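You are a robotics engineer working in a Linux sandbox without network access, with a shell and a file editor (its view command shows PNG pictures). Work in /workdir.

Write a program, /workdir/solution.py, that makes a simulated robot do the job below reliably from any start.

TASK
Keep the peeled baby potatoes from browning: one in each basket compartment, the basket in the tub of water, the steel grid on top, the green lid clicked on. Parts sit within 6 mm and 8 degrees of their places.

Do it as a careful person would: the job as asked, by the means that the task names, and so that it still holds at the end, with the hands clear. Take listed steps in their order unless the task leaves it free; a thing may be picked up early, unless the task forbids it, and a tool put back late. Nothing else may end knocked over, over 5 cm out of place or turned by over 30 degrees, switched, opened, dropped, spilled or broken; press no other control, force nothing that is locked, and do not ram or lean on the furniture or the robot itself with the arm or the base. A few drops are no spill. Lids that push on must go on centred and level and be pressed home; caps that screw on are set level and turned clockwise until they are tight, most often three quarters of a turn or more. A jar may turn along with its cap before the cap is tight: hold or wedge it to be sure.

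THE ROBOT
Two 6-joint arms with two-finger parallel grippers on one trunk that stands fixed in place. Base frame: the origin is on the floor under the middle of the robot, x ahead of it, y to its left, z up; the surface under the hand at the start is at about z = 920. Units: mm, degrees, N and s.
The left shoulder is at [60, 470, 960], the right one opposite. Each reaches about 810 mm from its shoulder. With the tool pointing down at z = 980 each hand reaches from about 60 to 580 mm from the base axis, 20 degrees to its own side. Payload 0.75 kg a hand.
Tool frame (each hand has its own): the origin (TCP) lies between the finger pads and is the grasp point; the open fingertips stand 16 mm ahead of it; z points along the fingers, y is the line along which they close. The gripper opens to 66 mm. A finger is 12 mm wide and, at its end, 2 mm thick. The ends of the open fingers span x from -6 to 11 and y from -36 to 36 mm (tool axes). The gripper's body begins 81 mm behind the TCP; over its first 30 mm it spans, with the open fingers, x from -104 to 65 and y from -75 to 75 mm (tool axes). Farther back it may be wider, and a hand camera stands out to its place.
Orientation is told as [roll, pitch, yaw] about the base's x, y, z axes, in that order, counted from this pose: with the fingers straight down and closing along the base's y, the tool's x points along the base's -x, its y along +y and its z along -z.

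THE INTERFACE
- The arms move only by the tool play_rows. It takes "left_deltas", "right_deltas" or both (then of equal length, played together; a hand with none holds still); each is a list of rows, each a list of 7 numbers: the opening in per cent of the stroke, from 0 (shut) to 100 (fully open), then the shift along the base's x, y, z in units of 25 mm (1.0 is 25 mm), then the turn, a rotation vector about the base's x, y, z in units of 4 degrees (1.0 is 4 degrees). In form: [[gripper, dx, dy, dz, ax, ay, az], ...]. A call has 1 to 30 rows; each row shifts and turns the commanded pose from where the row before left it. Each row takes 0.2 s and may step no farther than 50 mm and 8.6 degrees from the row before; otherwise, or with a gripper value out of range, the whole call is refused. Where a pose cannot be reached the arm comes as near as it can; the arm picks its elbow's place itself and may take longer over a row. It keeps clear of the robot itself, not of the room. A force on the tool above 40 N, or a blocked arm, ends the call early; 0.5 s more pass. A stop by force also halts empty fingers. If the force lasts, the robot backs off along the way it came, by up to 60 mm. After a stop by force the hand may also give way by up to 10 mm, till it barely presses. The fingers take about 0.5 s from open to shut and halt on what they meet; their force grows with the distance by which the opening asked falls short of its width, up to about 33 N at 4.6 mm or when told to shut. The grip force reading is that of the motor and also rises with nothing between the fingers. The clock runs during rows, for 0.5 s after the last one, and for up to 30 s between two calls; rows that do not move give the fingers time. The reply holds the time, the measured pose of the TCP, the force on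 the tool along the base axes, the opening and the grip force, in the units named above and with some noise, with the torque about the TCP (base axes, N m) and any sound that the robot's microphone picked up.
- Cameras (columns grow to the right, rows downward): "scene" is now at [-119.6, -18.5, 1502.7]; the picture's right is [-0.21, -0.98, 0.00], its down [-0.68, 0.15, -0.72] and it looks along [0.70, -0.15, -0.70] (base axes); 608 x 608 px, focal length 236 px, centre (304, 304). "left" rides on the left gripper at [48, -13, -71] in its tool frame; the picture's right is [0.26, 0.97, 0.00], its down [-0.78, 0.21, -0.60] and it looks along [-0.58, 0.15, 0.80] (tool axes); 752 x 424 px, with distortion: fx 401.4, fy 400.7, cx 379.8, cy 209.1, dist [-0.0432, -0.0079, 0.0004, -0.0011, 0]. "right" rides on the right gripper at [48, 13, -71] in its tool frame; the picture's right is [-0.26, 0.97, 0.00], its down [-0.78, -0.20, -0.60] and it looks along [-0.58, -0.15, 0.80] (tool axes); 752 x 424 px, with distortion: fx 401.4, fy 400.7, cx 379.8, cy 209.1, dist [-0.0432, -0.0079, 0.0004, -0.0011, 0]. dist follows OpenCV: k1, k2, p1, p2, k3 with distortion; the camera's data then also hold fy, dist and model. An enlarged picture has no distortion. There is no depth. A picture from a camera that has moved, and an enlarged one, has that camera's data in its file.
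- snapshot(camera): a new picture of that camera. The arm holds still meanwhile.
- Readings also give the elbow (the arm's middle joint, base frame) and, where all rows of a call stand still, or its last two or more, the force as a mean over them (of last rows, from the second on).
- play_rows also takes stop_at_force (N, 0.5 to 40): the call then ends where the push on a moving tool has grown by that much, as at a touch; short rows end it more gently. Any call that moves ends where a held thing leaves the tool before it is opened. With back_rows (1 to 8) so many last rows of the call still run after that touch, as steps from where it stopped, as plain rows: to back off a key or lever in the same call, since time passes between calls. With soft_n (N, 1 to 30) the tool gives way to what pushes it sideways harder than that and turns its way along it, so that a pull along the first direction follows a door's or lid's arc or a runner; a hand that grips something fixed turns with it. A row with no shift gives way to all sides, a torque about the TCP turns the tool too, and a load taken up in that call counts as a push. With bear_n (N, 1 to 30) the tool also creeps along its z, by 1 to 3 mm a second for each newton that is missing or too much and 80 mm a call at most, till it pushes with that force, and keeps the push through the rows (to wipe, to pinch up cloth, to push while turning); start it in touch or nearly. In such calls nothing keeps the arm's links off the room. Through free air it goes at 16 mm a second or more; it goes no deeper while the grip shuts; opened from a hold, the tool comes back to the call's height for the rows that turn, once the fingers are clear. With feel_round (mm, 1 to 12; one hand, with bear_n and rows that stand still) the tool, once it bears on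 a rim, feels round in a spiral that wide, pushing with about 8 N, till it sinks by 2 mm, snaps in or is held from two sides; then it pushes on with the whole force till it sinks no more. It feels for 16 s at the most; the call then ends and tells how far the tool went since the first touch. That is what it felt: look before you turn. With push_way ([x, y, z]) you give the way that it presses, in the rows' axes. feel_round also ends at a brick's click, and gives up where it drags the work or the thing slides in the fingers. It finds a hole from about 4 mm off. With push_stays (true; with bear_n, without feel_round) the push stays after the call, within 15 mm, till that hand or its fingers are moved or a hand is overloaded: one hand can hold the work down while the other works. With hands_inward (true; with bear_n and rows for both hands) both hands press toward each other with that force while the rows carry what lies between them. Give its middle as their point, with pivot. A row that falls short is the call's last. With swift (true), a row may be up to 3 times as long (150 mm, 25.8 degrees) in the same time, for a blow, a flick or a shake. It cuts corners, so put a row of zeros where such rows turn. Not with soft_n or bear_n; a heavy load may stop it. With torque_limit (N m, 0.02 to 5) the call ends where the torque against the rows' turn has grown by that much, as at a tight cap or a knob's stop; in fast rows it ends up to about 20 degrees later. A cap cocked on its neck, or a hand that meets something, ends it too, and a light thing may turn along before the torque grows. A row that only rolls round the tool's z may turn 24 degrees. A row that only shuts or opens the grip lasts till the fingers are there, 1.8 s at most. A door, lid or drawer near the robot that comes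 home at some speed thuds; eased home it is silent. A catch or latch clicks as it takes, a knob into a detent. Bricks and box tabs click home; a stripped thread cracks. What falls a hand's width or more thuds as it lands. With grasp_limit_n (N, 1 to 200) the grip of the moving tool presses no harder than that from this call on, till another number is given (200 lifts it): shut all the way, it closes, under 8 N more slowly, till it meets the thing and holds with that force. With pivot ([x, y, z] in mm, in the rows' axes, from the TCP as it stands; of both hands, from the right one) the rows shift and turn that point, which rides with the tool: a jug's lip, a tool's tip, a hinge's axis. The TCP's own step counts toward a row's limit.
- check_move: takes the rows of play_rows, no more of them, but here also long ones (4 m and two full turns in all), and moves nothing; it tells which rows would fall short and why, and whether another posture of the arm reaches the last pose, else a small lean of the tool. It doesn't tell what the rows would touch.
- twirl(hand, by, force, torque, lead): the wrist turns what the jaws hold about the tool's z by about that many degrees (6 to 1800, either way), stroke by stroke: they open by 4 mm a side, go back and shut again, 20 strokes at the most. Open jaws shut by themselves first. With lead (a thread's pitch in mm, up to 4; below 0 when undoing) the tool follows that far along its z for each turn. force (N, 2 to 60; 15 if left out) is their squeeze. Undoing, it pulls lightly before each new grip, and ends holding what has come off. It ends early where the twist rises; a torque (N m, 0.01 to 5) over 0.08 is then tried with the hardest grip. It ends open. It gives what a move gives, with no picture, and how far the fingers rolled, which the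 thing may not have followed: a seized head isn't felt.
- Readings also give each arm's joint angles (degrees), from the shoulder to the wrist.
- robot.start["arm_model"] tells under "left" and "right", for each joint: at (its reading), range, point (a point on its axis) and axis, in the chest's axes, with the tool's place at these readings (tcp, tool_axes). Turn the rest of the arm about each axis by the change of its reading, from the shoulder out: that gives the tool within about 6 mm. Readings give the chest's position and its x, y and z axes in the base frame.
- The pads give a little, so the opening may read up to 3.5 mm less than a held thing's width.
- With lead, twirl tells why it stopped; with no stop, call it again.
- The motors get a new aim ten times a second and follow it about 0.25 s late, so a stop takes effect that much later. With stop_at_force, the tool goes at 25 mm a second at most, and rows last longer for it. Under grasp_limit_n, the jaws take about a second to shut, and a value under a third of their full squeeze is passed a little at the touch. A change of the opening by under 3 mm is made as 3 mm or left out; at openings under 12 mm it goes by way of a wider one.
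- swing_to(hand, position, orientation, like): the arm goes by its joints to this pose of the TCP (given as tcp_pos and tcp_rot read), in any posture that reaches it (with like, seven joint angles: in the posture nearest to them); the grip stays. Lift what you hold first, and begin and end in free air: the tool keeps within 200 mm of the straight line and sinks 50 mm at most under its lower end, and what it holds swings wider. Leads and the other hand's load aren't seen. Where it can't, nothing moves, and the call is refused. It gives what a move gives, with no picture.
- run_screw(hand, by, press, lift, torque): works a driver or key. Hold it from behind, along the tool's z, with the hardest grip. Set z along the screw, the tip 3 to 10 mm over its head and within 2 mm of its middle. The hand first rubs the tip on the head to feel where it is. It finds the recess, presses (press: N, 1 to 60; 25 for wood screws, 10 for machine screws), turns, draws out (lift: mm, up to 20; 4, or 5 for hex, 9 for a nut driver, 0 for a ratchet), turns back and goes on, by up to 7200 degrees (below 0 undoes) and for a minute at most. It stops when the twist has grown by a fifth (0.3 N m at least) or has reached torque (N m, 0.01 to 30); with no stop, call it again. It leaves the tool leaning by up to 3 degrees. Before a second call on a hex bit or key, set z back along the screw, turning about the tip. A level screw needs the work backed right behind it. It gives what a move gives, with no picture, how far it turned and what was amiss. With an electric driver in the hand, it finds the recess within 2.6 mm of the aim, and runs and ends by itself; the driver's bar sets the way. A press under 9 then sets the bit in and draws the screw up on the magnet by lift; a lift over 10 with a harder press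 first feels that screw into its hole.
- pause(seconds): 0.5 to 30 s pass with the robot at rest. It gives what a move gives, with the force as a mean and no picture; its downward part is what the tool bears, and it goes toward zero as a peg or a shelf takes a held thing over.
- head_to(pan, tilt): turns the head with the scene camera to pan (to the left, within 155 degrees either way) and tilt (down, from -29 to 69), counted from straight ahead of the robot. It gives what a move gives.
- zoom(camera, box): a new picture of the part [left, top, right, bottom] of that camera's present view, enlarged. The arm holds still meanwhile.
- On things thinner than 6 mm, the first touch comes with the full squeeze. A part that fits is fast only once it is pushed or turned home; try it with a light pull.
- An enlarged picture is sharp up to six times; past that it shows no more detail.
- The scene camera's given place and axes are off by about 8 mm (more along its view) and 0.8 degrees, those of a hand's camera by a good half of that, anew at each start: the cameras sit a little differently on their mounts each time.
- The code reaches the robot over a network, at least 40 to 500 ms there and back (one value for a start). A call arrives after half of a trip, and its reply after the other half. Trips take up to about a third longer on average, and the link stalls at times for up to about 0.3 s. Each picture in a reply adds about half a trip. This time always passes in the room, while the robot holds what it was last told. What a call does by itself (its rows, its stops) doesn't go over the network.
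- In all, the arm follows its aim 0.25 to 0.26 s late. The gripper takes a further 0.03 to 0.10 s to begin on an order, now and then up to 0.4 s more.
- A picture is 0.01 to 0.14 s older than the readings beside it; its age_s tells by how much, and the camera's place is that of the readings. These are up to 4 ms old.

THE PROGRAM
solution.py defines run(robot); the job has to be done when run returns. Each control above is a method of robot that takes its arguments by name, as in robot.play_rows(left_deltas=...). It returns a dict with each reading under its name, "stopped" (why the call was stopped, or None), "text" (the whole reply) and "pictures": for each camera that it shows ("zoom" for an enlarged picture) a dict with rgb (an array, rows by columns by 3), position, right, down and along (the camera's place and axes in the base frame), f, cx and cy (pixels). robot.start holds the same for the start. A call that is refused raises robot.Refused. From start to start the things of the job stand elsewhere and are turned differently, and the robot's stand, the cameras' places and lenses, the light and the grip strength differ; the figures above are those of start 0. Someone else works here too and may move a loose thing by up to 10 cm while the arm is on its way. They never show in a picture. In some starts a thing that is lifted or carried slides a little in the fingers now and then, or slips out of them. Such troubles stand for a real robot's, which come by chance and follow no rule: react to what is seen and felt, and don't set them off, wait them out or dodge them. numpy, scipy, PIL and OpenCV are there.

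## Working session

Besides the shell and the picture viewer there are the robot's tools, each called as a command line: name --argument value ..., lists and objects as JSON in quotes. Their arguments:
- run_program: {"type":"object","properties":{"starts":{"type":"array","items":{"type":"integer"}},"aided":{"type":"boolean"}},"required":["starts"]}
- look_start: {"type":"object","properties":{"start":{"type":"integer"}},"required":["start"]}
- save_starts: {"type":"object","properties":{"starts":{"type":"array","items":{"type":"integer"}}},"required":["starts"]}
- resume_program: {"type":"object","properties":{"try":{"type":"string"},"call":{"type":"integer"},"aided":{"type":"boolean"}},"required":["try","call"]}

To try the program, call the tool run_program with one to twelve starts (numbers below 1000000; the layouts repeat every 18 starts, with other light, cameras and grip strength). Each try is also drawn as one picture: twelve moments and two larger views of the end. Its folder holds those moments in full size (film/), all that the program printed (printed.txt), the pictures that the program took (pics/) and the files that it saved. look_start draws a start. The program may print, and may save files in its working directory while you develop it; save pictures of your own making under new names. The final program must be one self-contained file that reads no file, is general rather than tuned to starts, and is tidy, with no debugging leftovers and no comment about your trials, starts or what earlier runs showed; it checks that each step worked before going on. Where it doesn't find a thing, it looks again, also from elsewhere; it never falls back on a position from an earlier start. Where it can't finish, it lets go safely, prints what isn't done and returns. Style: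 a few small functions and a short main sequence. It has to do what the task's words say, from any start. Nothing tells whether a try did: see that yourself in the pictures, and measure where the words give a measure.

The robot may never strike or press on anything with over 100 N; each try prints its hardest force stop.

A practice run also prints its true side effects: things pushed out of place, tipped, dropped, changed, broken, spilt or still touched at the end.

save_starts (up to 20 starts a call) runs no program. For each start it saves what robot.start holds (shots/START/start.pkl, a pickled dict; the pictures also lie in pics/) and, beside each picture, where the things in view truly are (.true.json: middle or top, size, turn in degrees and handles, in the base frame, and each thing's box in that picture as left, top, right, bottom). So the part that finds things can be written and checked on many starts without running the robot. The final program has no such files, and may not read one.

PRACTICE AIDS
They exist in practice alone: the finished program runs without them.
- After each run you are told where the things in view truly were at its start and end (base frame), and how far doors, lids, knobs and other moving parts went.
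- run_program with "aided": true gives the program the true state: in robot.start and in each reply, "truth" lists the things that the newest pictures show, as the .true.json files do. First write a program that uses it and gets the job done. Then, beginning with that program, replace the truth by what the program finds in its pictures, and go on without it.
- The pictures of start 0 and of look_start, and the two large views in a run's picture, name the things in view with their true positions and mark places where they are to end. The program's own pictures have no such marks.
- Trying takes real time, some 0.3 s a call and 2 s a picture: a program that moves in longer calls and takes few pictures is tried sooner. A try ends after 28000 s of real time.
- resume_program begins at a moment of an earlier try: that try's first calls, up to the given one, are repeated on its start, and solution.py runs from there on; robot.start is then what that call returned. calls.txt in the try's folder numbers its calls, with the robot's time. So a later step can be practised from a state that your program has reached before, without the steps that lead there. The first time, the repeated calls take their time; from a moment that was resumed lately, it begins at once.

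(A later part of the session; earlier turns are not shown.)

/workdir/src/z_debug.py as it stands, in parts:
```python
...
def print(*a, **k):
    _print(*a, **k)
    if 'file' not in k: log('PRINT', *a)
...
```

```bash
cd /workdir && cat src/f_job.py src/g_main.py
```

```text
# ---------------------------------------------------------------- taking, carrying and letting go

def hover_over(cell, plan, pose, opening):
    """Brings the planned hand in front of a thing, with the other hand out of the way."""
    if plan.cost == np.inf:
        raise Trouble("neither hand can get at it")
    park(cell, but=plan.arm)
    plan.arm.opening = opening
    swing(cell, plan.arm, backed(pose @ plan.grip, HOVER))
    plan.arm.settle(backed(pose @ plan.grip, HOVER), 3)


def grasp(plan, thing, pose, width, force):
    """Goes in, shuts the fingers and makes sure that they hold something of about this width."""
    arm = plan.arm
    arm.opening = plan.opening
    arm.glide(pose @ plan.grip)
    if arm.settle(pose @ plan.grip, 1.2) > 6:
        raise Trouble(f"the {arm.side} hand met something")
    arm.grip(0, grasp_limit_n=force)
    if not 0.7 * width < arm.width < 1.25 * width + 2:
        raise Trouble(f"the {arm.side} hand closed to {arm.width:.0f} mm, not on {width:.0f} mm")
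    arm.load, arm.held, arm.taken_from = thing, inverse(arm.pose) @ pose, pose


def carry(arm, way):
    for pose in way:
        arm.glide(pose @ inverse(arm.held), 30)


def lower(arm, end):
    goal = end @ inverse(arm.held)
    arm.glide(goal, 9)
    arm.settle(goal, 1.5)


def withdraw(arm):
    """Draws the hand up, then back and up."""
    arm.glide(shifted(arm.pose, 10 * UP))
    arm.glide(shifted(arm.pose, [*-HOVER * arm.pose[:2, 2], HOVER]), 15)


def release(cell, arm):
    if isinstance(arm.load, str):
        cell.parts[arm.load] = arm.pose @ arm.held
    arm.load = None
    arm.open_by(14)
    withdraw(arm)


def let_go(cell, arm):
    """After a failed step: puts back whatever the hand still holds, and draws the hand back."""
    arm.mishaps.append(arm.q)
    if arm.load is not None:
        with suppress(*cell.failures):
            arm.grip(0)
            if arm.width > 8:
                carry(arm, carry_way(cell, arm.load, arm.taken_from, arm.pose @ arm.held)[::-1])
        with suppress(*cell.failures):
            if arm.width > 8:
                lower(arm, upright(arm.pose @ arm.held, arm.taken_from[2, 3]))
    if arm.load is not None or arm.pose[2, 3] < TABLE + 170:
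        with suppress(*cell.failures):
            release(cell, arm)


# ---------------------------------------------------------------- potatoes

def free_compartments(cell):
    """The compartments of the basket in which no potato shows."""
    look_again(cell, "basket")
    basket = cell.parts["basket"]
    view = cell.zoom(basket[:3, 3] + 30 * UP, 110)
    spots = combinations(range(6, 62, 2), range(6, 62, 2), (32,))
    spots = spots[norm(spots[:, :2]) < 64]
    pixels = view.project(np.stack([apply(basket @ frame(axes=about(2, 90 * k)), spots) for k in range(4)]))
    shares = ((sample(view.blurred("pale", 1), pixels) > 125) & (sample(view.blurred("green", 1), pixels) < 18)).mean(1)
    return [k for k in range(4) if shares[k] < 0.07]


def loose_potatoes(cell, views, height):
    """The potatoes outside the basket that these views show."""
    places = places_round(np.array([cell.place_of("tub")[0] + 35, -60, height]), (205, 570))
    for name in ("basket", "tub"):
        places = places[norm((places - cell.place_of(name))[:, :2]) > 88]
    found = []
    for potato in sorted((p for view in views for p in find_potatoes(view, places, 0.82, 100)), key=lambda p: -p.match):
        if all(norm(potato.pose[:3, 3] - other.pose[:3, 3]) > 28 for other in found):
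            found.append(potato)
    return found


def choose_potato(cell, free):
    """The potato to fetch next and the plan for it; the hands' cameras search where the scene camera shows none."""
    lying = TABLE + POTATO[2]
    for views, height in chain([(scene_tiles(cell), lying + BOARD / 2)], (([view], lying) for view in hand_views(cell))):
        cell.potatoes, best = loose_potatoes(cell, views, height), (NO_PLAN, None)
        for potato in sorted(cell.potatoes, key=lambda p: norm(p.pose[:3, 3] - cell.place_of("basket"))):
            misses = sum(norm(potato.pose[:3, 3] - other) < 25 for other in cell.missed)
            plan = plan_fetch(cell, potato, free) if misses < 4 else NO_PLAN
            doubt = 5 * misses + 200 * max(0.93 - potato.match, 0)
            best = min(best, (plan._replace(cost=plan.cost + doubt), potato), key=lambda pair: pair[0].cost)
            if best[0].cost < 5:
                break
        if best[1]:
            return best
    cell.missed.clear()
    raise Trouble("no loose potato is to be seen within reach")


def take_potato(cell, plan, potato):
    place = potato.pose[:3, 3]
    cell.missed.append(place)
    hover_over(cell, plan, potato.pose, plan.opening)
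    near = find_potatoes(cell.snapshot(plan.arm), places_round(place, 9), 0.55, 55)
    if not near or norm(near[0].pose[:3, 3] - place) > 13:
        raise Trouble("the potato is not where it was")
    grasp(plan, potato, frame(crossing(place, [potato, near[0]]), potato.pose[:3, :3]), 2 * POTATO[1], 15)
    cell.missed.pop()
    cell.potatoes = [other for other in cell.potatoes if other is not potato]


def drop_in_basket(cell, arm, free):
    """Carries the held potato low into a free compartment and lets it go there."""
    arm.glide(shifted(arm.pose, 40 * UP), 20)
    for _ in range(4):
        plan = plan_drop(cell, arm, arm.held, free)
        if plan.cost == np.inf:
            raise Trouble("no compartment is in reach")
        above = shifted(plan.grip, (OVER_POST - (plan.grip @ arm.held)[2, 3]) * UP)
        swing(cell, arm, cell.parts["basket"] @ above)
        arm.settle(cell.parts["basket"] @ above, 3)
        if look_again(cell, "basket") < 8:
            break
    basket = cell.parts["basket"]
    arm.settle(basket @ above, 1.5)
    arm.glide(basket @ plan.grip, 9)
    arm.settle(basket @ plan.grip, 1.5)
    arm.load = None
    arm.open_by(8)
    arm.glide(basket @ above, 12)


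def fill_basket(cell):
    """True if the basket is full; else brings one more potato nearer."""
    free = free_compartments(cell)
    if not free:
        cell.potatoes = []
        return True
    plan, potato = choose_potato(cell, free)
    take_potato(cell, plan, potato)
    if plan.end is None:
        drop_in_basket(cell, plan.arm, free)
    else:
        carry(plan.arm, carry_way(cell, potato, plan.arm.taken_from, plan.end))
        lower(plan.arm, plan.end)
        release(cell, plan.arm)


# ---------------------------------------------------------------- basket, grid and lid

GRIP_PLAY = [2.3, 2.3, 6, 5, 5, 5]  # how far a held part may lie from where the grip puts it


def take_part(cell, plan, name):
    arm, shape, pose = plan.arm, SHAPES[name], cell.parts[name]
    hover_over(cell, plan, pose, FULL_OPENING)
    seen = sight(cell.snapshot(arm), name, pose, [5, 5, 5, 2, 2, 2], 12, strictness=0.8)
    handle = shape.grip_height * UP
    if not seen or norm(apply(seen.pose, handle) - apply(pose, handle)) > 10:
        raise Trouble(f"the {name} is not where it was")
    grasp(plan, name, shifted(pose, apply(seen.pose, handle) - apply(pose, handle)), shape.grip_width, 200)
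    arm.held = shifted(arm.held, apply(arm.held, handle) * [0, -1, 0])


def line_up(cell, arm, goal):
    """Moves the hand until the held part, judged by the grip and by the scene camera, is at the goal."""
    gripped, play = arm.held, np.diag(GRIP_PLAY) ** 2
    for _ in range(5):
        arm.settle(goal @ inverse(arm.held), 0.8)
        guess, expected = arm.pose @ arm.held, arm.pose @ gripped
        view = cell.zoom(guess[:3, 3] + 20 * UP, 115)
        seen = sight(view, arm.load, guess, [4, 4, 4, 5, 5, 5], 15, (-10, 0), strictness=0.8)
        if not seen:
            raise Trouble(f"the {arm.load} is not seen in the hand")
        pose = nudge(expected, play @ inverse(play + scatter(arm.load, seen)) @ gap(seen.pose, expected))
        arm.held = inverse(arm.pose) @ pose
        if size(gap(pose, guess)) < 1.5:
            return


def deliver(cell, name, seat):
    """Puts a part on its seat in the tub or, where no hand reaches both, down on the way there."""
    plan = plan_step(cell, name, cell.parts[name], lambda arm, start: plan_move(cell, arm, name, start, [seat])[0])
    arm, seated = plan.arm, plan.arm and norm(plan.end[:3, 3] - seat) < 1
    take_part(cell, plan, name)
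    way = carry_way(cell, name, arm.taken_from, plan.end)
    carry(arm, way)
    if seated and look_again(cell, "tub") > 3:
        raise Trouble("the tub has been moved")
    line_up(cell, arm, way[-1])
    if seated:
        mouth = upright(plan.end, TABLE + SHAPES["tub"].height + 3) @ inverse(arm.held)
        arm.glide(mouth, 9)
        arm.settle(mouth, 0.7)
    lower(arm, plan.end)
    release(cell, arm)


def seat_in_tub(cell, name):
    look_again(cell, "tub")
    return upright(cell.parts["tub"], TABLE + SEATS[name])[:3, 3]


def find_post(cell):
    """Finds the sunken basket by the tip of its post, which refraction does not displace; None if it is not there."""
    seat = seat_in_tub(cell, "basket")
    view = cell.zoom(seat + 60 * UP, 110)
    facing = frame(seat, about(2, heading(seat - view.pose[:3, 3])))
    seen = max((refine(view, "post", shifted(facing, shift), [5, 5, 0.3, 0.2, 0.2], 4)
                for shift in combinations((-4, 0, 4), (-4, 0, 4), (0,))), key=lambda sighting: sighting.match)
    if seen.match > SHAPES["post"].least_match and norm(seen.pose[:3, 3] - seat) < 7:
        cell.parts["basket"] = seen.pose
        return seen


def sink_basket(cell):
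    """True if the basket stands in the tub; else moves it nearer."""
    if find_post(cell):
        return True
    if fill_basket(cell):
        deliver(cell, "basket", seat_in_tub(cell, "basket"))


def hub_is_on(post):
    """Whether steel covers the post below its green tip."""
    spots = apply(post.pose, combinations((-6,), (-3, 0, 3), (70, 82))).reshape(3, 2, 3)
    shaft, tip = sample(post.view.blurred("green", 1), post.view.project(spots)).mean(0)
    return shaft < 0.45 * tip


def lay_grid(cell):
    """True if the grid lies on the basket; else moves it nearer."""
    post = find_post(cell)
    if post and hub_is_on(post):
        cell.parts["grid"] = shifted(post.pose, BASKET_RIM * UP)
        return True
    look_again(cell, "grid")
    deliver(cell, "grid", cell.place_of("basket") + BASKET_RIM * UP)


def clicked(cell):
    return any(word in arm.heard for arm in cell.arms.values() for word in ("snap", "click"))


def press_lid(cell):
    """Presses the knob firmly with the shut fingertips, then harder until the lid has clicked."""
    plan = cheapest(plan_press(cell, arm) for arm in cell.arms.values())
    hover_over(cell, plan, cell.parts["lid"], 0)
    arm, touch = plan.arm, cell.parts["lid"] @ plan.grip
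    arm.glide(shifted(touch, 8 * UP))
    arm.settle(shifted(touch, 8 * UP))
    arm.glide(touch, 4)
    for force in range(5, 34, 4):
        if force < 18 or not clicked(cell):
            arm.press(force)
            cell.pressed = force > 16
    withdraw(arm)


def close_lid(cell):
    """True if the lid has been pressed home and has clicked; else moves it nearer or presses it."""
    look_again(cell, "lid")
    offset = cell.place_of("lid") - upright(cell.parts["tub"], TABLE + SEATS["lid"])[:3, 3]
    if norm(offset) < 6 and tilt(cell.parts["lid"]) < 1.3:
        if cell.pressed and clicked(cell):
            return True
        press_lid(cell)
        return False
    cell.pressed = False
    for arm in cell.arms.values():
        arm.heard = ""
    if offset[2] < -40:
        look_again(cell, "tub")
    deliver(cell, "lid", upright(cell.parts["tub"], TABLE + SEATS["lid"])[:3, 3])


# ---------------------------------------------------------------- the job

def get_ready(cell):
    survey(cell)
    for arm in cell.arms.values():
        calibrate(cell, arm)
    return True


def persist(cell, step, rounds):
    """Repeats a step, each time from a fresh look with the hands clear, until it sees its work done."""
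    for _ in range(rounds):
        try:
            park(cell)
            if step(cell):
                return True
        except cell.failures as trouble:
            print(f"Starting the step anew: {trouble}.")
            for arm in cell.arms.values():
                let_go(cell, arm)
    return False


STEPS = [("finding the parts", get_ready, 3), ("a potato in each compartment", fill_basket, 18),
         ("the basket in the tub", sink_basket, 10), ("the grid on top", lay_grid, 9), ("the lid clicked on", close_lid, 10)]


def run(robot):
    cell = Cell(robot)
    for done, (_, step, rounds) in enumerate(STEPS):
        if not persist(cell, step, rounds):
            print("Not done:", "; ".join(name for name, _, _ in STEPS[done:]))
            with suppress(*cell.failures):
                park(cell)
            return
    print("Done: the potatoes are under water, under the grid and the lid.")
```

```bash
cd /workdir && cat src/e_plan.py; cat t43.py t46.py t48.py replay.py ed.py; ls runs | tail -15
```

```text
# ---------------------------------------------------------------- choosing grips and ways

HOVER, OVER_POST = 65.0, 106.0
FULL_BASKET, SHOULDER_STRENGTH = 2.1, 9.6  # N, N m
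Plan = namedtuple("Plan", "cost arm grip opening end")
NO_PLAN = Plan(np.inf, None, None, None, None)


def backed(pose, distance):
    return shifted(pose, -distance * pose[..., :3, 2])


def posture_costs(arm, q, weight):
    """Costs of runs of postures: near a joint's limit, near an earlier mishap, or too heavy for the shoulder to lift."""
    reach = norm((forward(arm.side, q)[..., :3, 3] - SHOULDER[arm.side])[..., :2])
    strain = (gravity_load(arm.side, q)[..., 1] + weight * reach / 1000)[:, :-1] * (np.diff(q[..., 1]) < -0.5)
    return (np.maximum(12 - joint_margin(q).min(1), 0) ** 2 / 40 + np.maximum(50 - q[..., 2].min(1), 0) ** 2 / 200
            + 10 * np.maximum(strain.max(1) - SHOULDER_STRENGTH, 0)
            + sum(3 * (abs(q - mishap).max(-1) < 12).any(1) for mishap in arm.mishaps))


def rank(arm, poses, costs, opening, tubes, count=1, weight=0.0):
    """Numbers and costs of the best runs of poses (run, step, 4, 4) that are in reach and clear of things."""
    q = arm.joints_for(poses)
    margin, costs = joint_margin(q).min(1), costs + posture_costs(arm, q, weight)
    waiting = np.flatnonzero((margin > 0) & (abs(np.diff(q, axis=1)).max((1, 2)) < 60))
    waiting, kept = waiting[np.argsort(costs[waiting])], waiting[:0]
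    while len(waiting) and (len(kept) < count or costs[waiting[0]] < costs[kept[-1]]):
        runs, waiting = np.split(waiting, [100])
        room = clearance(apply(poses[runs], hand_points(opening)), tubes, poses[runs][..., 0, 3] + 85).min(1)
        costs[runs] += np.maximum(8 - room, 0) ** 2 / 5
        kept = np.r_[kept, runs[room > 0]]
        kept = kept[np.argsort(costs[kept])[:count]]
    return kept, costs[kept]


def best_plan(arm, grips, poses, costs, opening, tubes, weight=0.0):
    kept, costs = rank(arm, poses, costs, opening, tubes, 1, weight)
    return Plan(costs[0], arm, grips[kept[0]], opening, None) if len(kept) else NO_PLAN


def cheapest(plans):
    return min(plans, key=lambda plan: plan.cost, default=NO_PLAN)


def approach(poses):
    return np.stack([backed(poses, distance) for distance in (HOVER, 35, 15, 0)], 1)


def carry_way(cell, thing, start, end):
    """Poses that take a thing from start to above end: level, and rising in steps over what lies between."""
    radius, below = (SHAPES[thing].tubes[0][1], 0) if isinstance(thing, str) else (26, 18)
    share = np.linspace(0, 1, 2 + int(norm(end[:2, 3] - start[:2, 3]) / 25))
    places = start[:2, 3] + share[:, None] * (end - start)[:2, 3]
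    needed = np.where(share < 1, start[2, 3], max(start[2, 3], end[2, 3])) + 25
    for x, y, _, outer, top in obstacles(cell, thing):
        needed = np.maximum(needed, (top + below + 20) * (norm(places - [x, y]) < outer + radius + 20))
    heights = np.maximum.accumulate(needed)
    steps, heights = np.unique(np.c_[np.repeat(range(len(share)), 2)[:-1], np.repeat(heights, 2)[1:]], axis=0).T
    steps, turn = steps.astype(int), (heading(end[:, 0]) - heading(start[:, 0]) + 180) % 360 - 180
    return frame(np.c_[places[steps], heights], about(2, heading(start[:, 0]) + share[steps] * turn))


def part_grips(name):
    """Tool poses, in the part's frame, that take it by its post, hub or knob, with their costs."""
    bearing, lean = combinations(range(0, 360, 10), range(-55, 56, 5)).T
    axes = tool_axes(bearing, lean)
    return [(backed(frame(SHAPES[name].grip_height * UP, axes), 6), SHAPES[name].grip_width + 30, (lean / 30) ** 2)]


def potato_grips():
    """Tool poses, in the potato's frame, that take it across its waist, the deeper and wider open the better."""
    askew, flip, lean, sideways = combinations(range(-50, 51, 10), (0, 180), range(-50, 51, 5), range(-24, 25, 6)).T
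    grips = frame(axes=tool_axes(askew + flip, lean, 0, sideways))
    costs = (askew / 18) ** 2 + (lean / 30) ** 2 + (sideways / 9) ** 2
    return [(backed(grips, depth), opening, costs + more) for depth, opening, more in ((8, 62, 0), (8, 52, 1), (12, 52, 3))]


def ways_to_take(cell, arm, thing, start, count):
    """For each kind of grip on a thing at start: the best few grips, their opening and their costs."""
    for grips, opening, costs in part_grips(thing) if isinstance(thing, str) else potato_grips():
        kept, costs = rank(arm, approach(start @ grips), costs, opening, obstacles(cell, thing), count)
        if len(kept):
            yield grips[kept], opening, costs


def plan_move(cell, arm, thing, start, places):
    """For each place, the best grip on a thing at start, and the best turn on its way there."""
    plans, tubes, weight = [[] for _ in places], obstacles(cell, thing), FULL_BASKET if thing == "basket" else 0.0
    for grips, opening, costs in ways_to_take(cell, arm, thing, start, 800 if isinstance(thing, str) else 200):
        for k, turn in combinations(range(len(places)), range(-60, 61, 15)).astype(int):
            end = frame(places[k], about(2, heading(start[:, 0]) + turn))
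            way = np.concatenate([[start], carry_way(cell, thing, start, end), [shifted(end, 3 * UP)]])
            plan = best_plan(arm, grips, way @ grips[:, None], costs + (turn / 50) ** 2, opening - 12, tubes, weight)
            plans[k].append(plan._replace(opening=opening, end=end))
    return [cheapest(group) for group in plans]


def plan_drop(cell, arm, held, free):
    """The tool pose, in the basket's frame, that brings a held potato lowest into a free compartment."""
    basket = cell.parts["basket"]
    choices = combinations(free, (38, 41, 44), range(0, 360, 15), range(-40, 41, 8), (-10, 0, 10))
    k, radius, bearing, lean, sideways = choices.T
    axes = tool_axes(bearing, lean, 0, sideways)
    grips = frame(about(2, 45 + 90 * k)[..., 0] * radius[:, None] - axes @ held[:3, 3], axes)
    slope = np.degrees(np.arccos((axes @ held[:3, 2])[:, 2].clip(-1, 1)))
    kept = (joint_margin(arm.joints_for(basket @ shifted(grips, OVER_POST * UP))) > 0) & (slope < 40)
    grips, quarter, costs = grips[kept], about(2, 90 * k[kept]), ((slope / 25) ** 2 + (sideways / 20) ** 2)[kept]
    fingers = np.concatenate(hand_pieces(2 * POTATO[1] + 7)[:2])
    points = apply(grips, np.r_[fingers, apply(held, circle(1, 0, 12) * POTATO)]) @ quarter
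    x, y, z = np.moveaxis(points, -1, 0)

    def lowest(margin):
        r = np.hypot(x, y)
        wall = (r < 73 + margin) & ((np.minimum(x, y) < 1.5 + margin) | (r > 69 - margin))
        return (np.where(r < 7 + margin, 86, np.where(wall, BASKET_RIM, BASKET_FLOOR)) + 2 - z).max(-1, initial=25)

    height = lowest(3.5)
    grips = shifted(grips, height[:, None] * UP)
    way = basket @ np.stack([shifted(grips, (OVER_POST - height[:, None]) * UP), grips], 1)
    low = height < 56
    return best_plan(arm, grips[low], way[low], (costs + height / 5 + lowest(5) / 15)[low], 45, obstacles(cell, "basket"))


def resting_places(cell, thing):
    """Free, even places on the table or the board, the best for both arms first."""
    radius = SHAPES[thing].tubes[0][1] if isinstance(thing, str) else 40
    tub = cell.place_of("tub")
    places = tub + combinations(range(-85, 70, 5), range(60, 300, 10), (0,))
    view = cell.zoom(places.mean(0), 230)

    def pale(radii, height):
        points = places[:, None] + np.concatenate([circle(r, height, 24) for r in radii])
        return sample(view.blurred("steel", 2), view.project(points)) > 42

    on_board, on_table = pale((10, 23), BOARD).all(1), ~pale((0, radius / 2, radius + 5), 0).any(1)
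    places = (places + BOARD * on_board[:, None] * UP)[on_table | on_board]
    for x, y, _, outer, top in obstacles(cell, thing):
        places = places[(norm(places[:, :2] - [x, y]) > outer + radius + 10) | (places[:, 2] > top + 2)]
    stretch = np.maximum(*(norm(places - shoulder) for shoulder in SHOULDER.values()))
    chosen = []
    for place in places[np.argsort(stretch)]:
        if len(chosen) < 3 and all(norm(place - other) > 25 for other in chosen):
            chosen.append(place)
    return [place + (0 if isinstance(thing, str) else POTATO[2]) * UP for place in chosen]


def plan_step(cell, thing, start, finish):
    """The plan finish(arm, start) of either arm if it is good, else a move to where either arm can go on from."""
    arms = cell.arms.values()
    options = [cheapest(finish(arm, start) for arm in arms)]
    if options[0].cost > 9:
        places = resting_places(cell, thing)
        for first in map(cheapest, zip(*(plan_move(cell, arm, thing, start, places) for arm in arms))):
            if first.cost < np.inf:
                second = cheapest(finish(arm, first.end) for arm in arms)
                options.append(first._replace(cost=max(first.cost, second.cost) + 4))
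    return cheapest(options)


def plan_fetch(cell, potato, free):
    def finish(arm, start):
        plan = cheapest(Plan(costs[0], arm, grips[0], opening, None)
                        for grips, opening, costs in ways_to_take(cell, arm, potato, start, 1))
        return plan._replace(cost=plan.cost + plan_drop(cell, arm, inverse(plan.grip), free).cost - 12) if plan.arm else plan

    return plan_step(cell, potato, potato.pose, finish)


def plan_press(cell, arm):
    """The tool pose, in the lid's frame, that sets the shut fingertips on its knob."""
    bearing, lean = combinations(range(0, 360, 10), range(-55, 56, 5)).T
    grips = backed(frame(SHAPES["lid"].height * UP, tool_axes(bearing, lean)), 16)
    return best_plan(arm, grips, approach(cell.parts["lid"] @ grips), (lean / 15) ** 2, 0, obstacles(cell, "lid"))
from lib2 import *
import re,glob
TUB={0:(395,-190),1:(395,-240),6:(395,-240),11:(445,-240),15:(395,-140),12:(495,-90),4:(495,-40),14:(495,-40),8:(395,-40),17:(395,-40),5:(445,10)}
nums=lambda s:np.array([float(x) for x in s.replace(',',' ').split()])
cases=[]
for r in sorted(glob.glob('runs/01[346]_*')):
    run=r[5:]; L=open(r+'/log.txt').read().splitlines()
    tub=np.array(TUB.get(int(r.split('start')[1])%18,(445,-90)))
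    for i,l in enumerate(L):
        if 'look_again tub' in l and i+2<len(L) and 'settle' in L[i+1] and ' sight ' in L[i+2] and 'match' in L[i+2]:
            s=L[i+2]; name=s.split()[3]; call=int(s[1:].split()[0])
            m=re.search(r'match \S+ \[([^\]]*)\] tilt (\S+) yaw (\S+) off \[([^\]]*)\].*truth \[\(([^)]*)\)',s)
            if not m: continue
            off=nums(m[4]); guess=frame(nums(m[1])-off[:3],about(2,float(m[3])-off[5])); true=nums(m[5])
            g=[x for x in L[:i] if 'glide' in x][-1]
            m=re.search(r'glide (\S+) \[([^\]]*)\] lean (\S+) to (\S+) x (\S+) .* w (\S+)',g)
            lean,to,xh=map(float,m.group(3,4,5)); z=np.array([np.sin(np.radians(lean))*np.cos(np.radians(to)),np.sin(np.radians(lean))*np.sin(np.radians(to)),-np.cos(np.radians(lean))])
            x=np.array([np.cos(np.radians(xh)),np.sin(np.radians(xh)),0]); x[2]=-x@z/z[2]; x/=norm(x)
            tool=frame(nums(m[2]),np.c_[x,np.cross(z,x),z])
            st=state(run,call); tubs=[x for x in L[:i] if 'look_again tub' in x]
            ref=nums(re.search(r'moved \S+ \[([^\]]*)\]',tubs[0])[1])[:2]-tub
            cases.append((run,name,call,guess,tool,float(m[6]),st['scene'],true[:2]+ref,true[2]-SHAPES[name].height/2))
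pickle.dump(cases,open('tmp/lineups.pkl','wb'))
def view(c):
    p=picture(before(c[0],c[2])); v=View(p,c[6]@picture_pose(p))
    for piece in hand_pieces(c[5]): v.hide(apply(c[4],piece))
    return v
res={}
for c in cases:
    v=view(c); run,name,call,guess=c[:4]; row=[guess[:3,3]]
    s=sight(v,name,guess,[4,4,4,5,5,5],15,(-10,0),strictness=0.8)
    if not s: print(run,name,'none'); continue
    s2=sight(v,name,s.pose,[4,4,4,5,5,5],15,(-10,0),strictness=0.8)
    row+=[s.pose[:3,3],s2.pose[:3,3]]
    for sp in ([1,1,6,5,5,5],[0.5,0.5,6,5,5,5]):
        row.append(refine(v,name,guess,sp).pose[:3,3])
    C=np.diag(np.array([2,2,6,5,5,5.])**2); ray=np.r_[s.pose[:3,3]-v.pose[:3,3],0,0,0]; ray/=norm(ray)
    for b in (0,3):
        K=C@inverse(C+scatter(name,s)+b*b*np.outer(ray,ray)); row.append(nudge(guess,K@gap(s.pose,guess))[:3,3])
    e=np.array(row)-np.r_[c[7],c[8]]
    res.setdefault(name,[]).append(e)
    if name=='grid': print(run,name,' | '.join(' '.join(f'{x:4.1f}' for x in r) for r in e))
for n,e in res.items():
    e=np.array(e); ok=norm(e[:,2,:2])<6; e=e[ok]
    print(n,len(e),'mean',e.mean(0).round(1).tolist(),'\n rms xy',np.sqrt((e[...,:2]**2).sum(-1).mean(0)),'max',norm(e[...,:2]).max(0),'z rms',np.sqrt((e[...,2]**2).mean(0)))
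from replay import *
cell,pc=replayed('020_start75021')
print({n:p[:3,3] for n,p in cell.parts.items()}); print(gap(cell.scene_error,np.eye(4))[3:])
tub=sight(scene_view(cell,pc[414]),'rim',cell.parts['tub'],ON_TABLE,30,(0,)).pose; print(tub[:3,3],tilt(tub))
seat=upright(tub,1013)
for c in (492,526,530,534,558):
    v=scene_view(cell,pc[c]); out=[]
    for d in ([0,0,0],[-3,2,3],[2,0,-2]):
        s=sight(v,'lid',shifted(seat,d),ANYHOW,30,np.arange(0,-97,-8)); out.append(f"{gap(s.pose,seat)[:5]} tilt {tilt(s.pose):.2f} m {s.match:.2f}")
    print(c,*out,sep='\n   ')
arm=cell.arms['right']
for c in (416,494,528,532,536,541,546,551,556,561):
    p=picture(pc[c]); told=picture_pose(p); v=View(p,arm.camera_pose(told)); arm.q=joints('right',told@inverse(arm.mount))
    for piece in hand_pieces(66): v.hide(apply(arm.pose,piece))
    g=seat if c>416 else cell.parts['lid']
    s=sight(v,'lid',g,ANYHOW,30,(-15,0,15),strictness=0.1); print(c,s and (gap(s.pose,g)[:5],round(s.match,2)))
from replay import *
from PIL import ImageDraw
cell,pc=replayed('020_start75021')
tub=sight(scene_view(cell,pc[414]),'rim',cell.parts['tub'],ON_TABLE,30,(0,)).pose
seat=upright(tub,1013); v=scene_view(cell,pc[530]); rng=np.random.default_rng(0); sols=[]
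for k in range(40):
    g=nudge(seat,rng.normal(size=6)*[7,3,5,2,3,0]); s=refine(v,'lid',g,ANYHOW)
    d=gap(s.pose,seat)
    for o in sols:
        if norm(o[0]-d)<1.5: o[2]+=1; break
    else: sols.append([d,s,1])
for d,s,n in sols: print(d[:5],round(s.match,2),n)
bad=min(sols,key=lambda o:norm(o[0][:3]-[12,-4,-5]))[1]
s=sight(v,'lid',bad.pose,ANYHOW,30,np.arange(0,-97,-8)); print('from bad',gap(s.pose,seat),s.match, [(round(a,1),p-seat[:3,3]) for a,p in likely_places(v,SHAPES['lid'].bands,places_round(bad.pose[:3,3],30,np.arange(0,-97,-8)),2)])
p=picture(pc[530]); im=Image.fromarray(p['rgb']).resize((1216,1216),Image.BICUBIC); d=ImageDraw.Draw(im)
for pose,col in ((bad.pose,'red'),(seat,'blue')):
    for b in SHAPES['lid'].bands:
        for x,y in 2*v.project(apply(pose,b.corners.mean(1)))+1: d.ellipse([x-1.5,y-1.5,x+1.5,y+1.5],fill=col)
im.crop((150,430,1100,1100)).save('tmp/m.png')
x,y=v.project(apply(seat,np.array([-85,0,9.]))).astype(int); print(p['rgb'][y-16:y+10:2,x].tolist())
x,y=v.project(apply(seat,np.array([-14,0,36.]))).astype(int); print(p['rgb'][y-8:y+14:2,x].tolist())
from lib2 import *
from pick import pic_calls
import glob
def replayed(run):
    """A cell after survey and calibration, from the recorded pictures."""
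    pc=pic_calls(run); st=dict(R.start); st['pictures']=dict(st['pictures']); st['pictures']['scene']=picture(f'runs/{run}/pics/000_scene.png')
    class Rob:
        Refused=KeyError; start=st; k=0
        def zoom(s,camera,box):
            p=pc[s.k][1]; s.k+=1; assert 'zoom' in p,p; return {'pictures':{'zoom':picture(p)}}
    cell=Cell(Rob())
    for a in cell.arms.values(): a.q=joints(a.side,PARKED[a.side])
    survey(cell); return cell,dict(pc)
def scene_view(cell,path):
    p=picture(path); return View(p,cell.scene_error@picture_pose(p))
def calibrated(run):
    import lib2
    cell,pc=replayed(run); rob=cell.robot; L=list(pc.items())
    def snapshot(camera):
        p=L[rob.k][1]; rob.k+=1; assert camera in p,p; p=picture(p); a=cell.arms[camera]; a.q=joints(camera,picture_pose(p)@inverse(a.mount)); return {'pictures':{camera:p}}
    rob.snapshot=snapshot
    def park(cell,but=None):
        for a in cell.arms.values(): a.q=joints(a.side,PARKED[a.side])
    lib2.swing=lambda *a:None; lib2.park=park
    for a in cell.arms.values():
        a.mount=inverse(frame(axes=np.eye(3)))@a.mount; calibrate(cell,a); print(a.side,a.errors,L[rob.k-1][0])
    return cell,pc
def sub(path,a,b,new):
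    s=open(path).read(); i=s.index(a); j=s.index(b,i+1) if b else len(s)
    open(path,'w').write(s[:i]+new+s[j:])
def rep(path,a,b):
    s=open(path).read(); assert s.count(a)==1,(a,s.count(a)); open(path,'w').write(s.replace(a,b))
A,B,C,D,P,J,G,Z=('src/'+n+'.py' for n in 'a_geom b_vision c_arm d_cell e_plan f_job g_main z_debug'.split())
019_start7024
019_start8011
019_start9017
020_start108001
020_start119012
020_start130027
020_start141035
020_start20012
020_start31001
020_start42012
020_start53016
020_start64019
020_start75021
020_start86026
020_start97032
```

```bash
cd /workdir && cat check.py lib2.py pick.py && python3 check.py tmp/x.png runs/020_* && time python3 t48.py
```

```text
# check.py out runs... : for each run, the picture of the sunk basket, of the laid grid, and the last picture
import sys,glob,json,os,numpy as np
from PIL import Image,ImageDraw
from pick import pics
out=sys.argv[1]; W=212; tiles=[]
for r in sys.argv[2:]:
    run=os.path.basename(r); P=[p for p in pics(run) if 'zoom' in p]
    J=[json.load(open(p.replace('.png','.json'))) for p in P]
    def key(j): return np.array([(304-j['cx'])/j['f'],(304-j['cy'])/j['f']])
    last=key(J[-1]); near=[i for i,j in enumerate(J) if np.linalg.norm(key(j)-last)<0.13 and j['f']>1.04*J[-1]['f']]
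    fs=[round(J[i]['f']) for i in near]
    posts=[i for i in near if i>0 and np.linalg.norm(key(J[i-1])-last)<0.15 and 1.10<J[i]['f']/J[i-1]['f']<1.17 and np.linalg.norm(key(J[i])-key(J[i-1]))<0.045 and np.linalg.norm(key(J[i])-key(J[i-1]))>0.008]
    pair=[i for i in posts if i+2 in posts]
    sel=[pair[0] if pair else posts[1], [i for i in posts if abs(J[i]['f']/J[posts[0]]['f']-1)<0.012][-1], len(P)-1]
    for i in sel:
        im=Image.open(P[i]).convert('RGB').resize((W,W),Image.LANCZOS); ImageDraw.Draw(im).text((3,3),run[9:]+' '+os.path.basename(P[i])[:3],fill='yellow'); tiles.append(im)
M=Image.new('RGB',(6*W,W*((len(tiles)+5)//6)))
for k,t in enumerate(tiles): M.paste(t,(k%6*W,k//6*W))
M.save(out)
exec(''.join(open(f'src/{n}.py').read() for n in ('a_geom','b_vision','c_arm','d_cell','e_plan','f_job')))
import pickle,json,sys,time
from PIL import Image
from pick import before
np.set_printoptions(precision=2,suppress=True,linewidth=200)
def state(run,call):
    f=open(f'runs/{run}/states.pkl','rb'); st=None
    while True:
        try: c,s=pickle.load(f)
        except EOFError: break
        if c<=call: st=s
    return st
def picture(path):
    d=json.load(open(path.replace('.png','.json'))); d=d.get('camera',d) if isinstance(d.get('camera'),dict) else d
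    d['rgb']=np.array(Image.open(path).convert('RGB')); return d
class R: Refused=KeyError; start=pickle.load(open('shots/0/start.pkl','rb'))
def hand_view(run,call,side,width):
    st=state(run,call); arm=Arm(R,side); arm.errors=st['arms'][side][0]
    p=picture(before(run,call)); told=picture_pose(p); v=View(p,arm.camera_pose(told))
    arm.q=joints(side,told@inverse(arm.mount))
    for piece in hand_pieces(width): v.hide(apply(arm.pose,piece))
    return v,p,arm,st
import sys,re,glob,os
# pick.py run pattern  -> last picture before each log line that matches
def pics(run):
    return sorted(glob.glob(f'runs/{run}/pics/*.png'), key=lambda p:int(os.path.basename(p).split('_')[0]))
def pic_calls(run):
    calls=[l.split() for l in open(f'runs/{run}/calls.txt') if l.split() and l.split()[0].isdigit()]
    shots=[int(c[0]) for c in calls if c[3] in ('zoom','snapshot')]
    P=[p for p in pics(run) if not os.path.basename(p).startswith('000')]
    return list(zip(shots,P))
def before(run,call,k=1):
    return [p for c,p in pic_calls(run) if c<=call][-k]
if __name__=='__main__':
    run=sys.argv[1]
    for l in open(f'runs/{run}/log.txt'):
        if re.search(sys.argv[2],l): print(before(run,int(l[1:].split()[0]),int(sys.argv[3]) if len(sys.argv)>3 else 1))
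[10.77 -2.86 -5.73  0.36  0.97] 0.5 16
[12.01 -3.04 -6.8   0.3   0.86] 0.51 2
[-18.39   3.48   7.46  -2.14  -5.92] 0.25 1
[ 0.54 -0.24  0.65 -0.08 -0.1 ] 0.71 16
[-27.59   6.67  16.3   -1.45  -4.8 ] 0.35 5
from bad [12.42 -3.11 -7.14  0.27  0.82 -0.01] 0.5144690533906643 [(np.float64(13.2), array([ 13.77,  -2.86, -13.73])), (np.float64(12.4), array([ 37.77, -11.86, -29.73]))]
[[192, 255, 151], [189, 255, 150], [189, 250, 151], [243, 255, 203], [255, 255, 220], [255, 255, 217], [250, 255, 212], [248, 255, 210], [162, 165, 129], [161, 155, 130], [178, 163, 136], [213, 195, 159], [229, 208, 164]]
[[187, 254, 147], [189, 254, 150], [191, 255, 153], [236, 255, 201], [255, 255, 228], [255, 255, 229], [253, 251, 225], [248, 250, 216], [223, 253, 186], [216, 255, 175], [201, 255, 163]]
real	0m6.565s
user	0m6.675s
sys	0m0.303s
```

View /workdir/tmp/x.png

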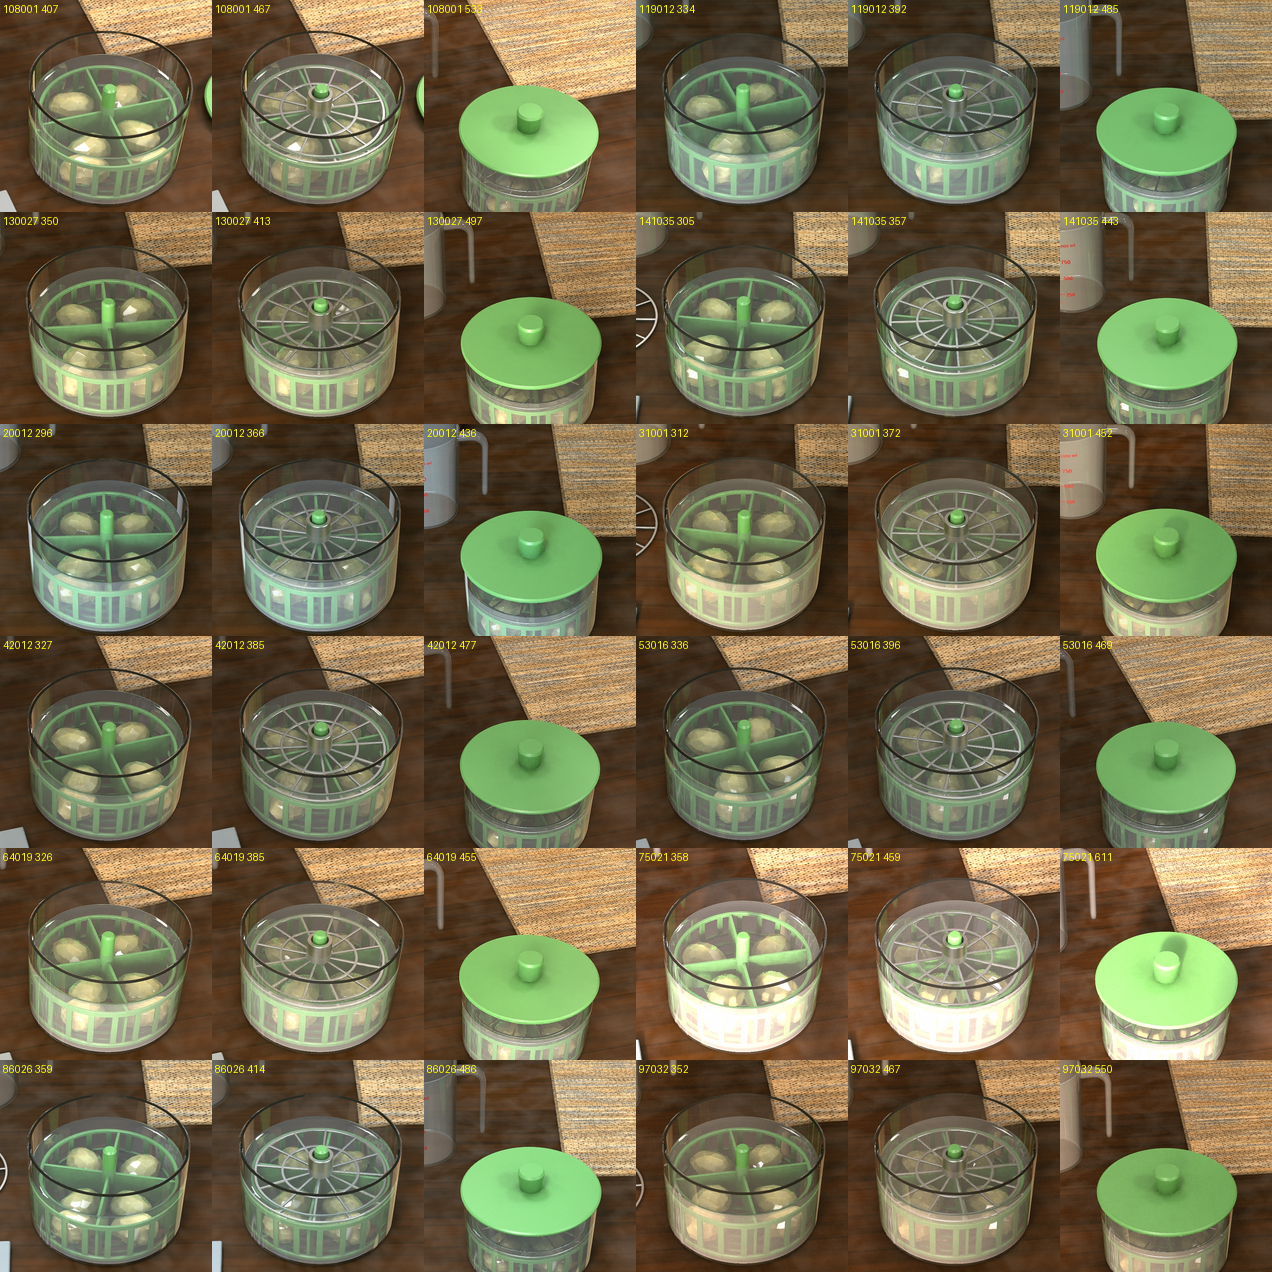

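View /workdir/tmp/m.png

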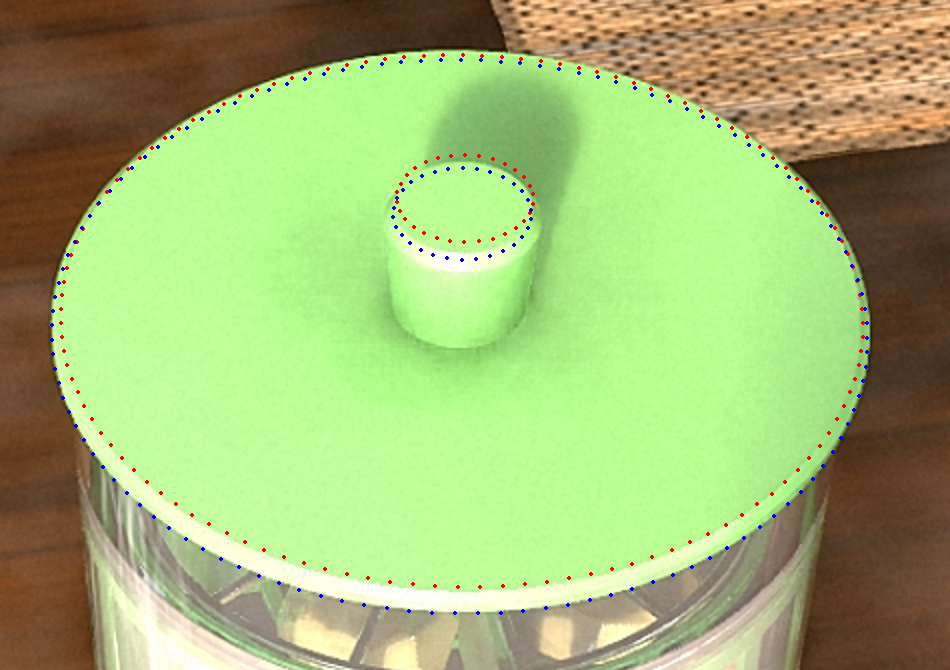

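```bash
cd /workdir && cat > t49.py <<'E'
# brightness of each start's first scene picture
import glob,numpy as np,os
from PIL import Image
rows={}
for p in glob.glob('runs/*/pics/000_scene.png')+glob.glob('shots/*/pics/000_scene.png'):
    n=p.split('/')[1].split('start')[-1]
    a=np.array(Image.open(p).convert('RGB')).astype(int)[150:420,100:520]
    g=(a[...,1]-a[...,0]>20)&(a[...,1]-a[...,2]>20)
    rows[n]=(np.median(a[g][:,1]) if g.any() else 0,np.percentile(a[g][:,1],90) if g.any() else 0,(a[...,1]>250).mean(),a.mean((0,1)).round(),p)
R=sorted(rows.items(),key=lambda r:r[1][0]); print(len(R))
for n,r in R[:8]+R[-14:]: print(n,r)
E
python3 t49.py; time python3 t43.py | tail -6
```

```text
125
199 (np.float64(96.0), np.float64(175.0), np.float64(0.0028659611992945325), array([97., 81., 50.]), 'runs/017_start199/pics/000_scene.png')
80 (np.float64(105.0), np.float64(182.0), np.float64(0.002257495590828924), array([89., 77., 51.]), 'runs/011_start80/pics/000_scene.png')
3 (np.float64(111.0), np.float64(215.0), np.float64(0.004356261022927689), array([104.,  87.,  57.]), 'shots/3/pics/000_scene.png')
217 (np.float64(112.0), np.float64(181.0), np.float64(0.004329805996472663), array([108.,  86.,  50.]), 'runs/018_start217/pics/000_scene.png')
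76 (np.float64(114.0), np.float64(182.0), np.float64(2.6455026455026456e-05), array([107.,  84.,  49.]), 'runs/011_start76/pics/000_scene.png')
1 (np.float64(119.0), np.float64(189.0), np.float64(0.0), array([88., 72., 49.]), 'shots/1/pics/000_scene.png')
127 (np.float64(119.0), np.float64(188.0), np.float64(0.0028306878306878307), array([100.,  79.,  50.]), 'runs/014_start127/pics/000_scene.png')
94 (np.float64(121.0), np.float64(192.0), np.float64(0.004338624338624339), array([102.,  81.,  50.]), 'runs/014_start94/pics/000_scene.png')
188 (np.float64(187.0), np.float64(210.0), np.float64(0.007804232804232804), array([98., 87., 65.]), 'runs/016_start188/pics/000_scene.png')
74 (np.float64(187.0), np.float64(212.0), np.float64(0.012019400352733686), array([89., 87., 68.]), 'runs/011_start74/pics/000_scene.png')
105 (np.float64(189.0), np.float64(254.0), np.float64(0.01575837742504409), array([108.,  90.,  67.]), 'runs/013_start105/pics/000_scene.png')
11019 (np.float64(192.0), np.float64(219.4000000000001), np.float64(0.0), array([84., 71., 52.]), 'runs/019_start11019/pics/000_scene.png')
141035 (np.float64(194.0), np.float64(225.0), np.float64(0.012275132275132276), array([106.,  88.,  58.]), 'runs/020_start141035/pics/000_scene.png')
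111 (np.float64(196.0), np.float64(224.0), np.float64(0.01955026455026455), array([131., 104.,  72.]), 'runs/013_start111/pics/000_scene.png')
202 (np.float64(196.0), np.float64(231.0), np.float64(0.007707231040564374), array([95., 78., 56.]), 'runs/017_start202/pics/000_scene.png')
97032 (np.float64(198.0), np.float64(241.0), np.float64(0.014858906525573192), array([105.,  82.,  56.]), 'runs/020_start97032/pics/000_scene.png')
210 (np.float64(200.5), np.float64(255.0), np.float64(0.024611992945326278), array([136., 103.,  64.]), 'runs/017_start210/pics/000_scene.png')
150 (np.float64(205.0), np.float64(236.0), np.float64(0.010731922398589066), array([120.,  92.,  59.]), 'runs/015_start150/pics/000_scene.png')
64019 (np.float64(207.0), np.float64(233.0), np.float64(0.016481481481481482), array([116.,  93.,  62.]), 'runs/020_start64019/pics/000_scene.png')
8011 (np.float64(211.0), np.float64(246.0), np.float64(0.015961199294532626), array([113.,  96.,  66.]), 'runs/019_start8011/pics/000_scene.png')
1016 (np.float64(214.0), np.float64(249.0), np.float64(0.015987654320987654), array([121., 104.,  80.]), 'runs/019_start1016/pics/000_scene.png')
75021 (np.float64(246.0), np.float64(255.0), np.float64(0.028650793650793652), array([127., 105.,  83.]), 'runs/020_start75021/pics/000_scene.png')
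basket 33 mean [[-0.1, 0.4, 0.5], [0.9, -0.0, -0.3], [0.9, -0.1, -0.3], [0.3, 0.1, 0.1], [0.0, 0.2, 0.4], [0.5, 0.0, -0.1], [0.2, 0.1, 0.2]] 
 rms xy [1.58 1.24 1.27 1.07 1.25 1.07 1.09] max [4.23 3.35 3.29 3.7  3.97 3.55 3.81] z rms [1.96 0.6  0.63 0.44 0.67 0.46 0.54]
grid 34 mean [[0.5, 0.3, 0.5], [-0.6, 0.1, 0.8], [-0.7, 0.2, 1.0], [0.1, 0.0, 0.3], [0.3, -0.0, 0.1], [-0.0, 0.0, 0.4], [0.1, 0.0, 0.3]] 
 rms xy [1.87 1.57 1.68 1.48 1.56 1.42 1.47] max [6.31 5.24 5.19 5.53 5.92 5.52 5.84] z rms [1.71 1.03 1.15 0.74 0.7  0.74 0.66]
lid 34 mean [[-0.4, -0.8, 0.6], [0.6, 0.0, -0.1], [0.6, 0.0, -0.2], [-0.1, -0.0, 0.4], [-0.3, -0.7, 0.9], [0.3, 0.0, 0.1], [-0.0, 0.0, 0.3]] 
 rms xy [2.82 1.43 1.44 2.02 2.65 1.47 1.67] max [7.   5.69 5.67 5.95 6.9  5.79 5.97] z rms [2.05 0.44 0.46 1.32 2.23 0.55 0.88]
real	0m21.027s
user	0m20.453s
sys	0m0.204s
```

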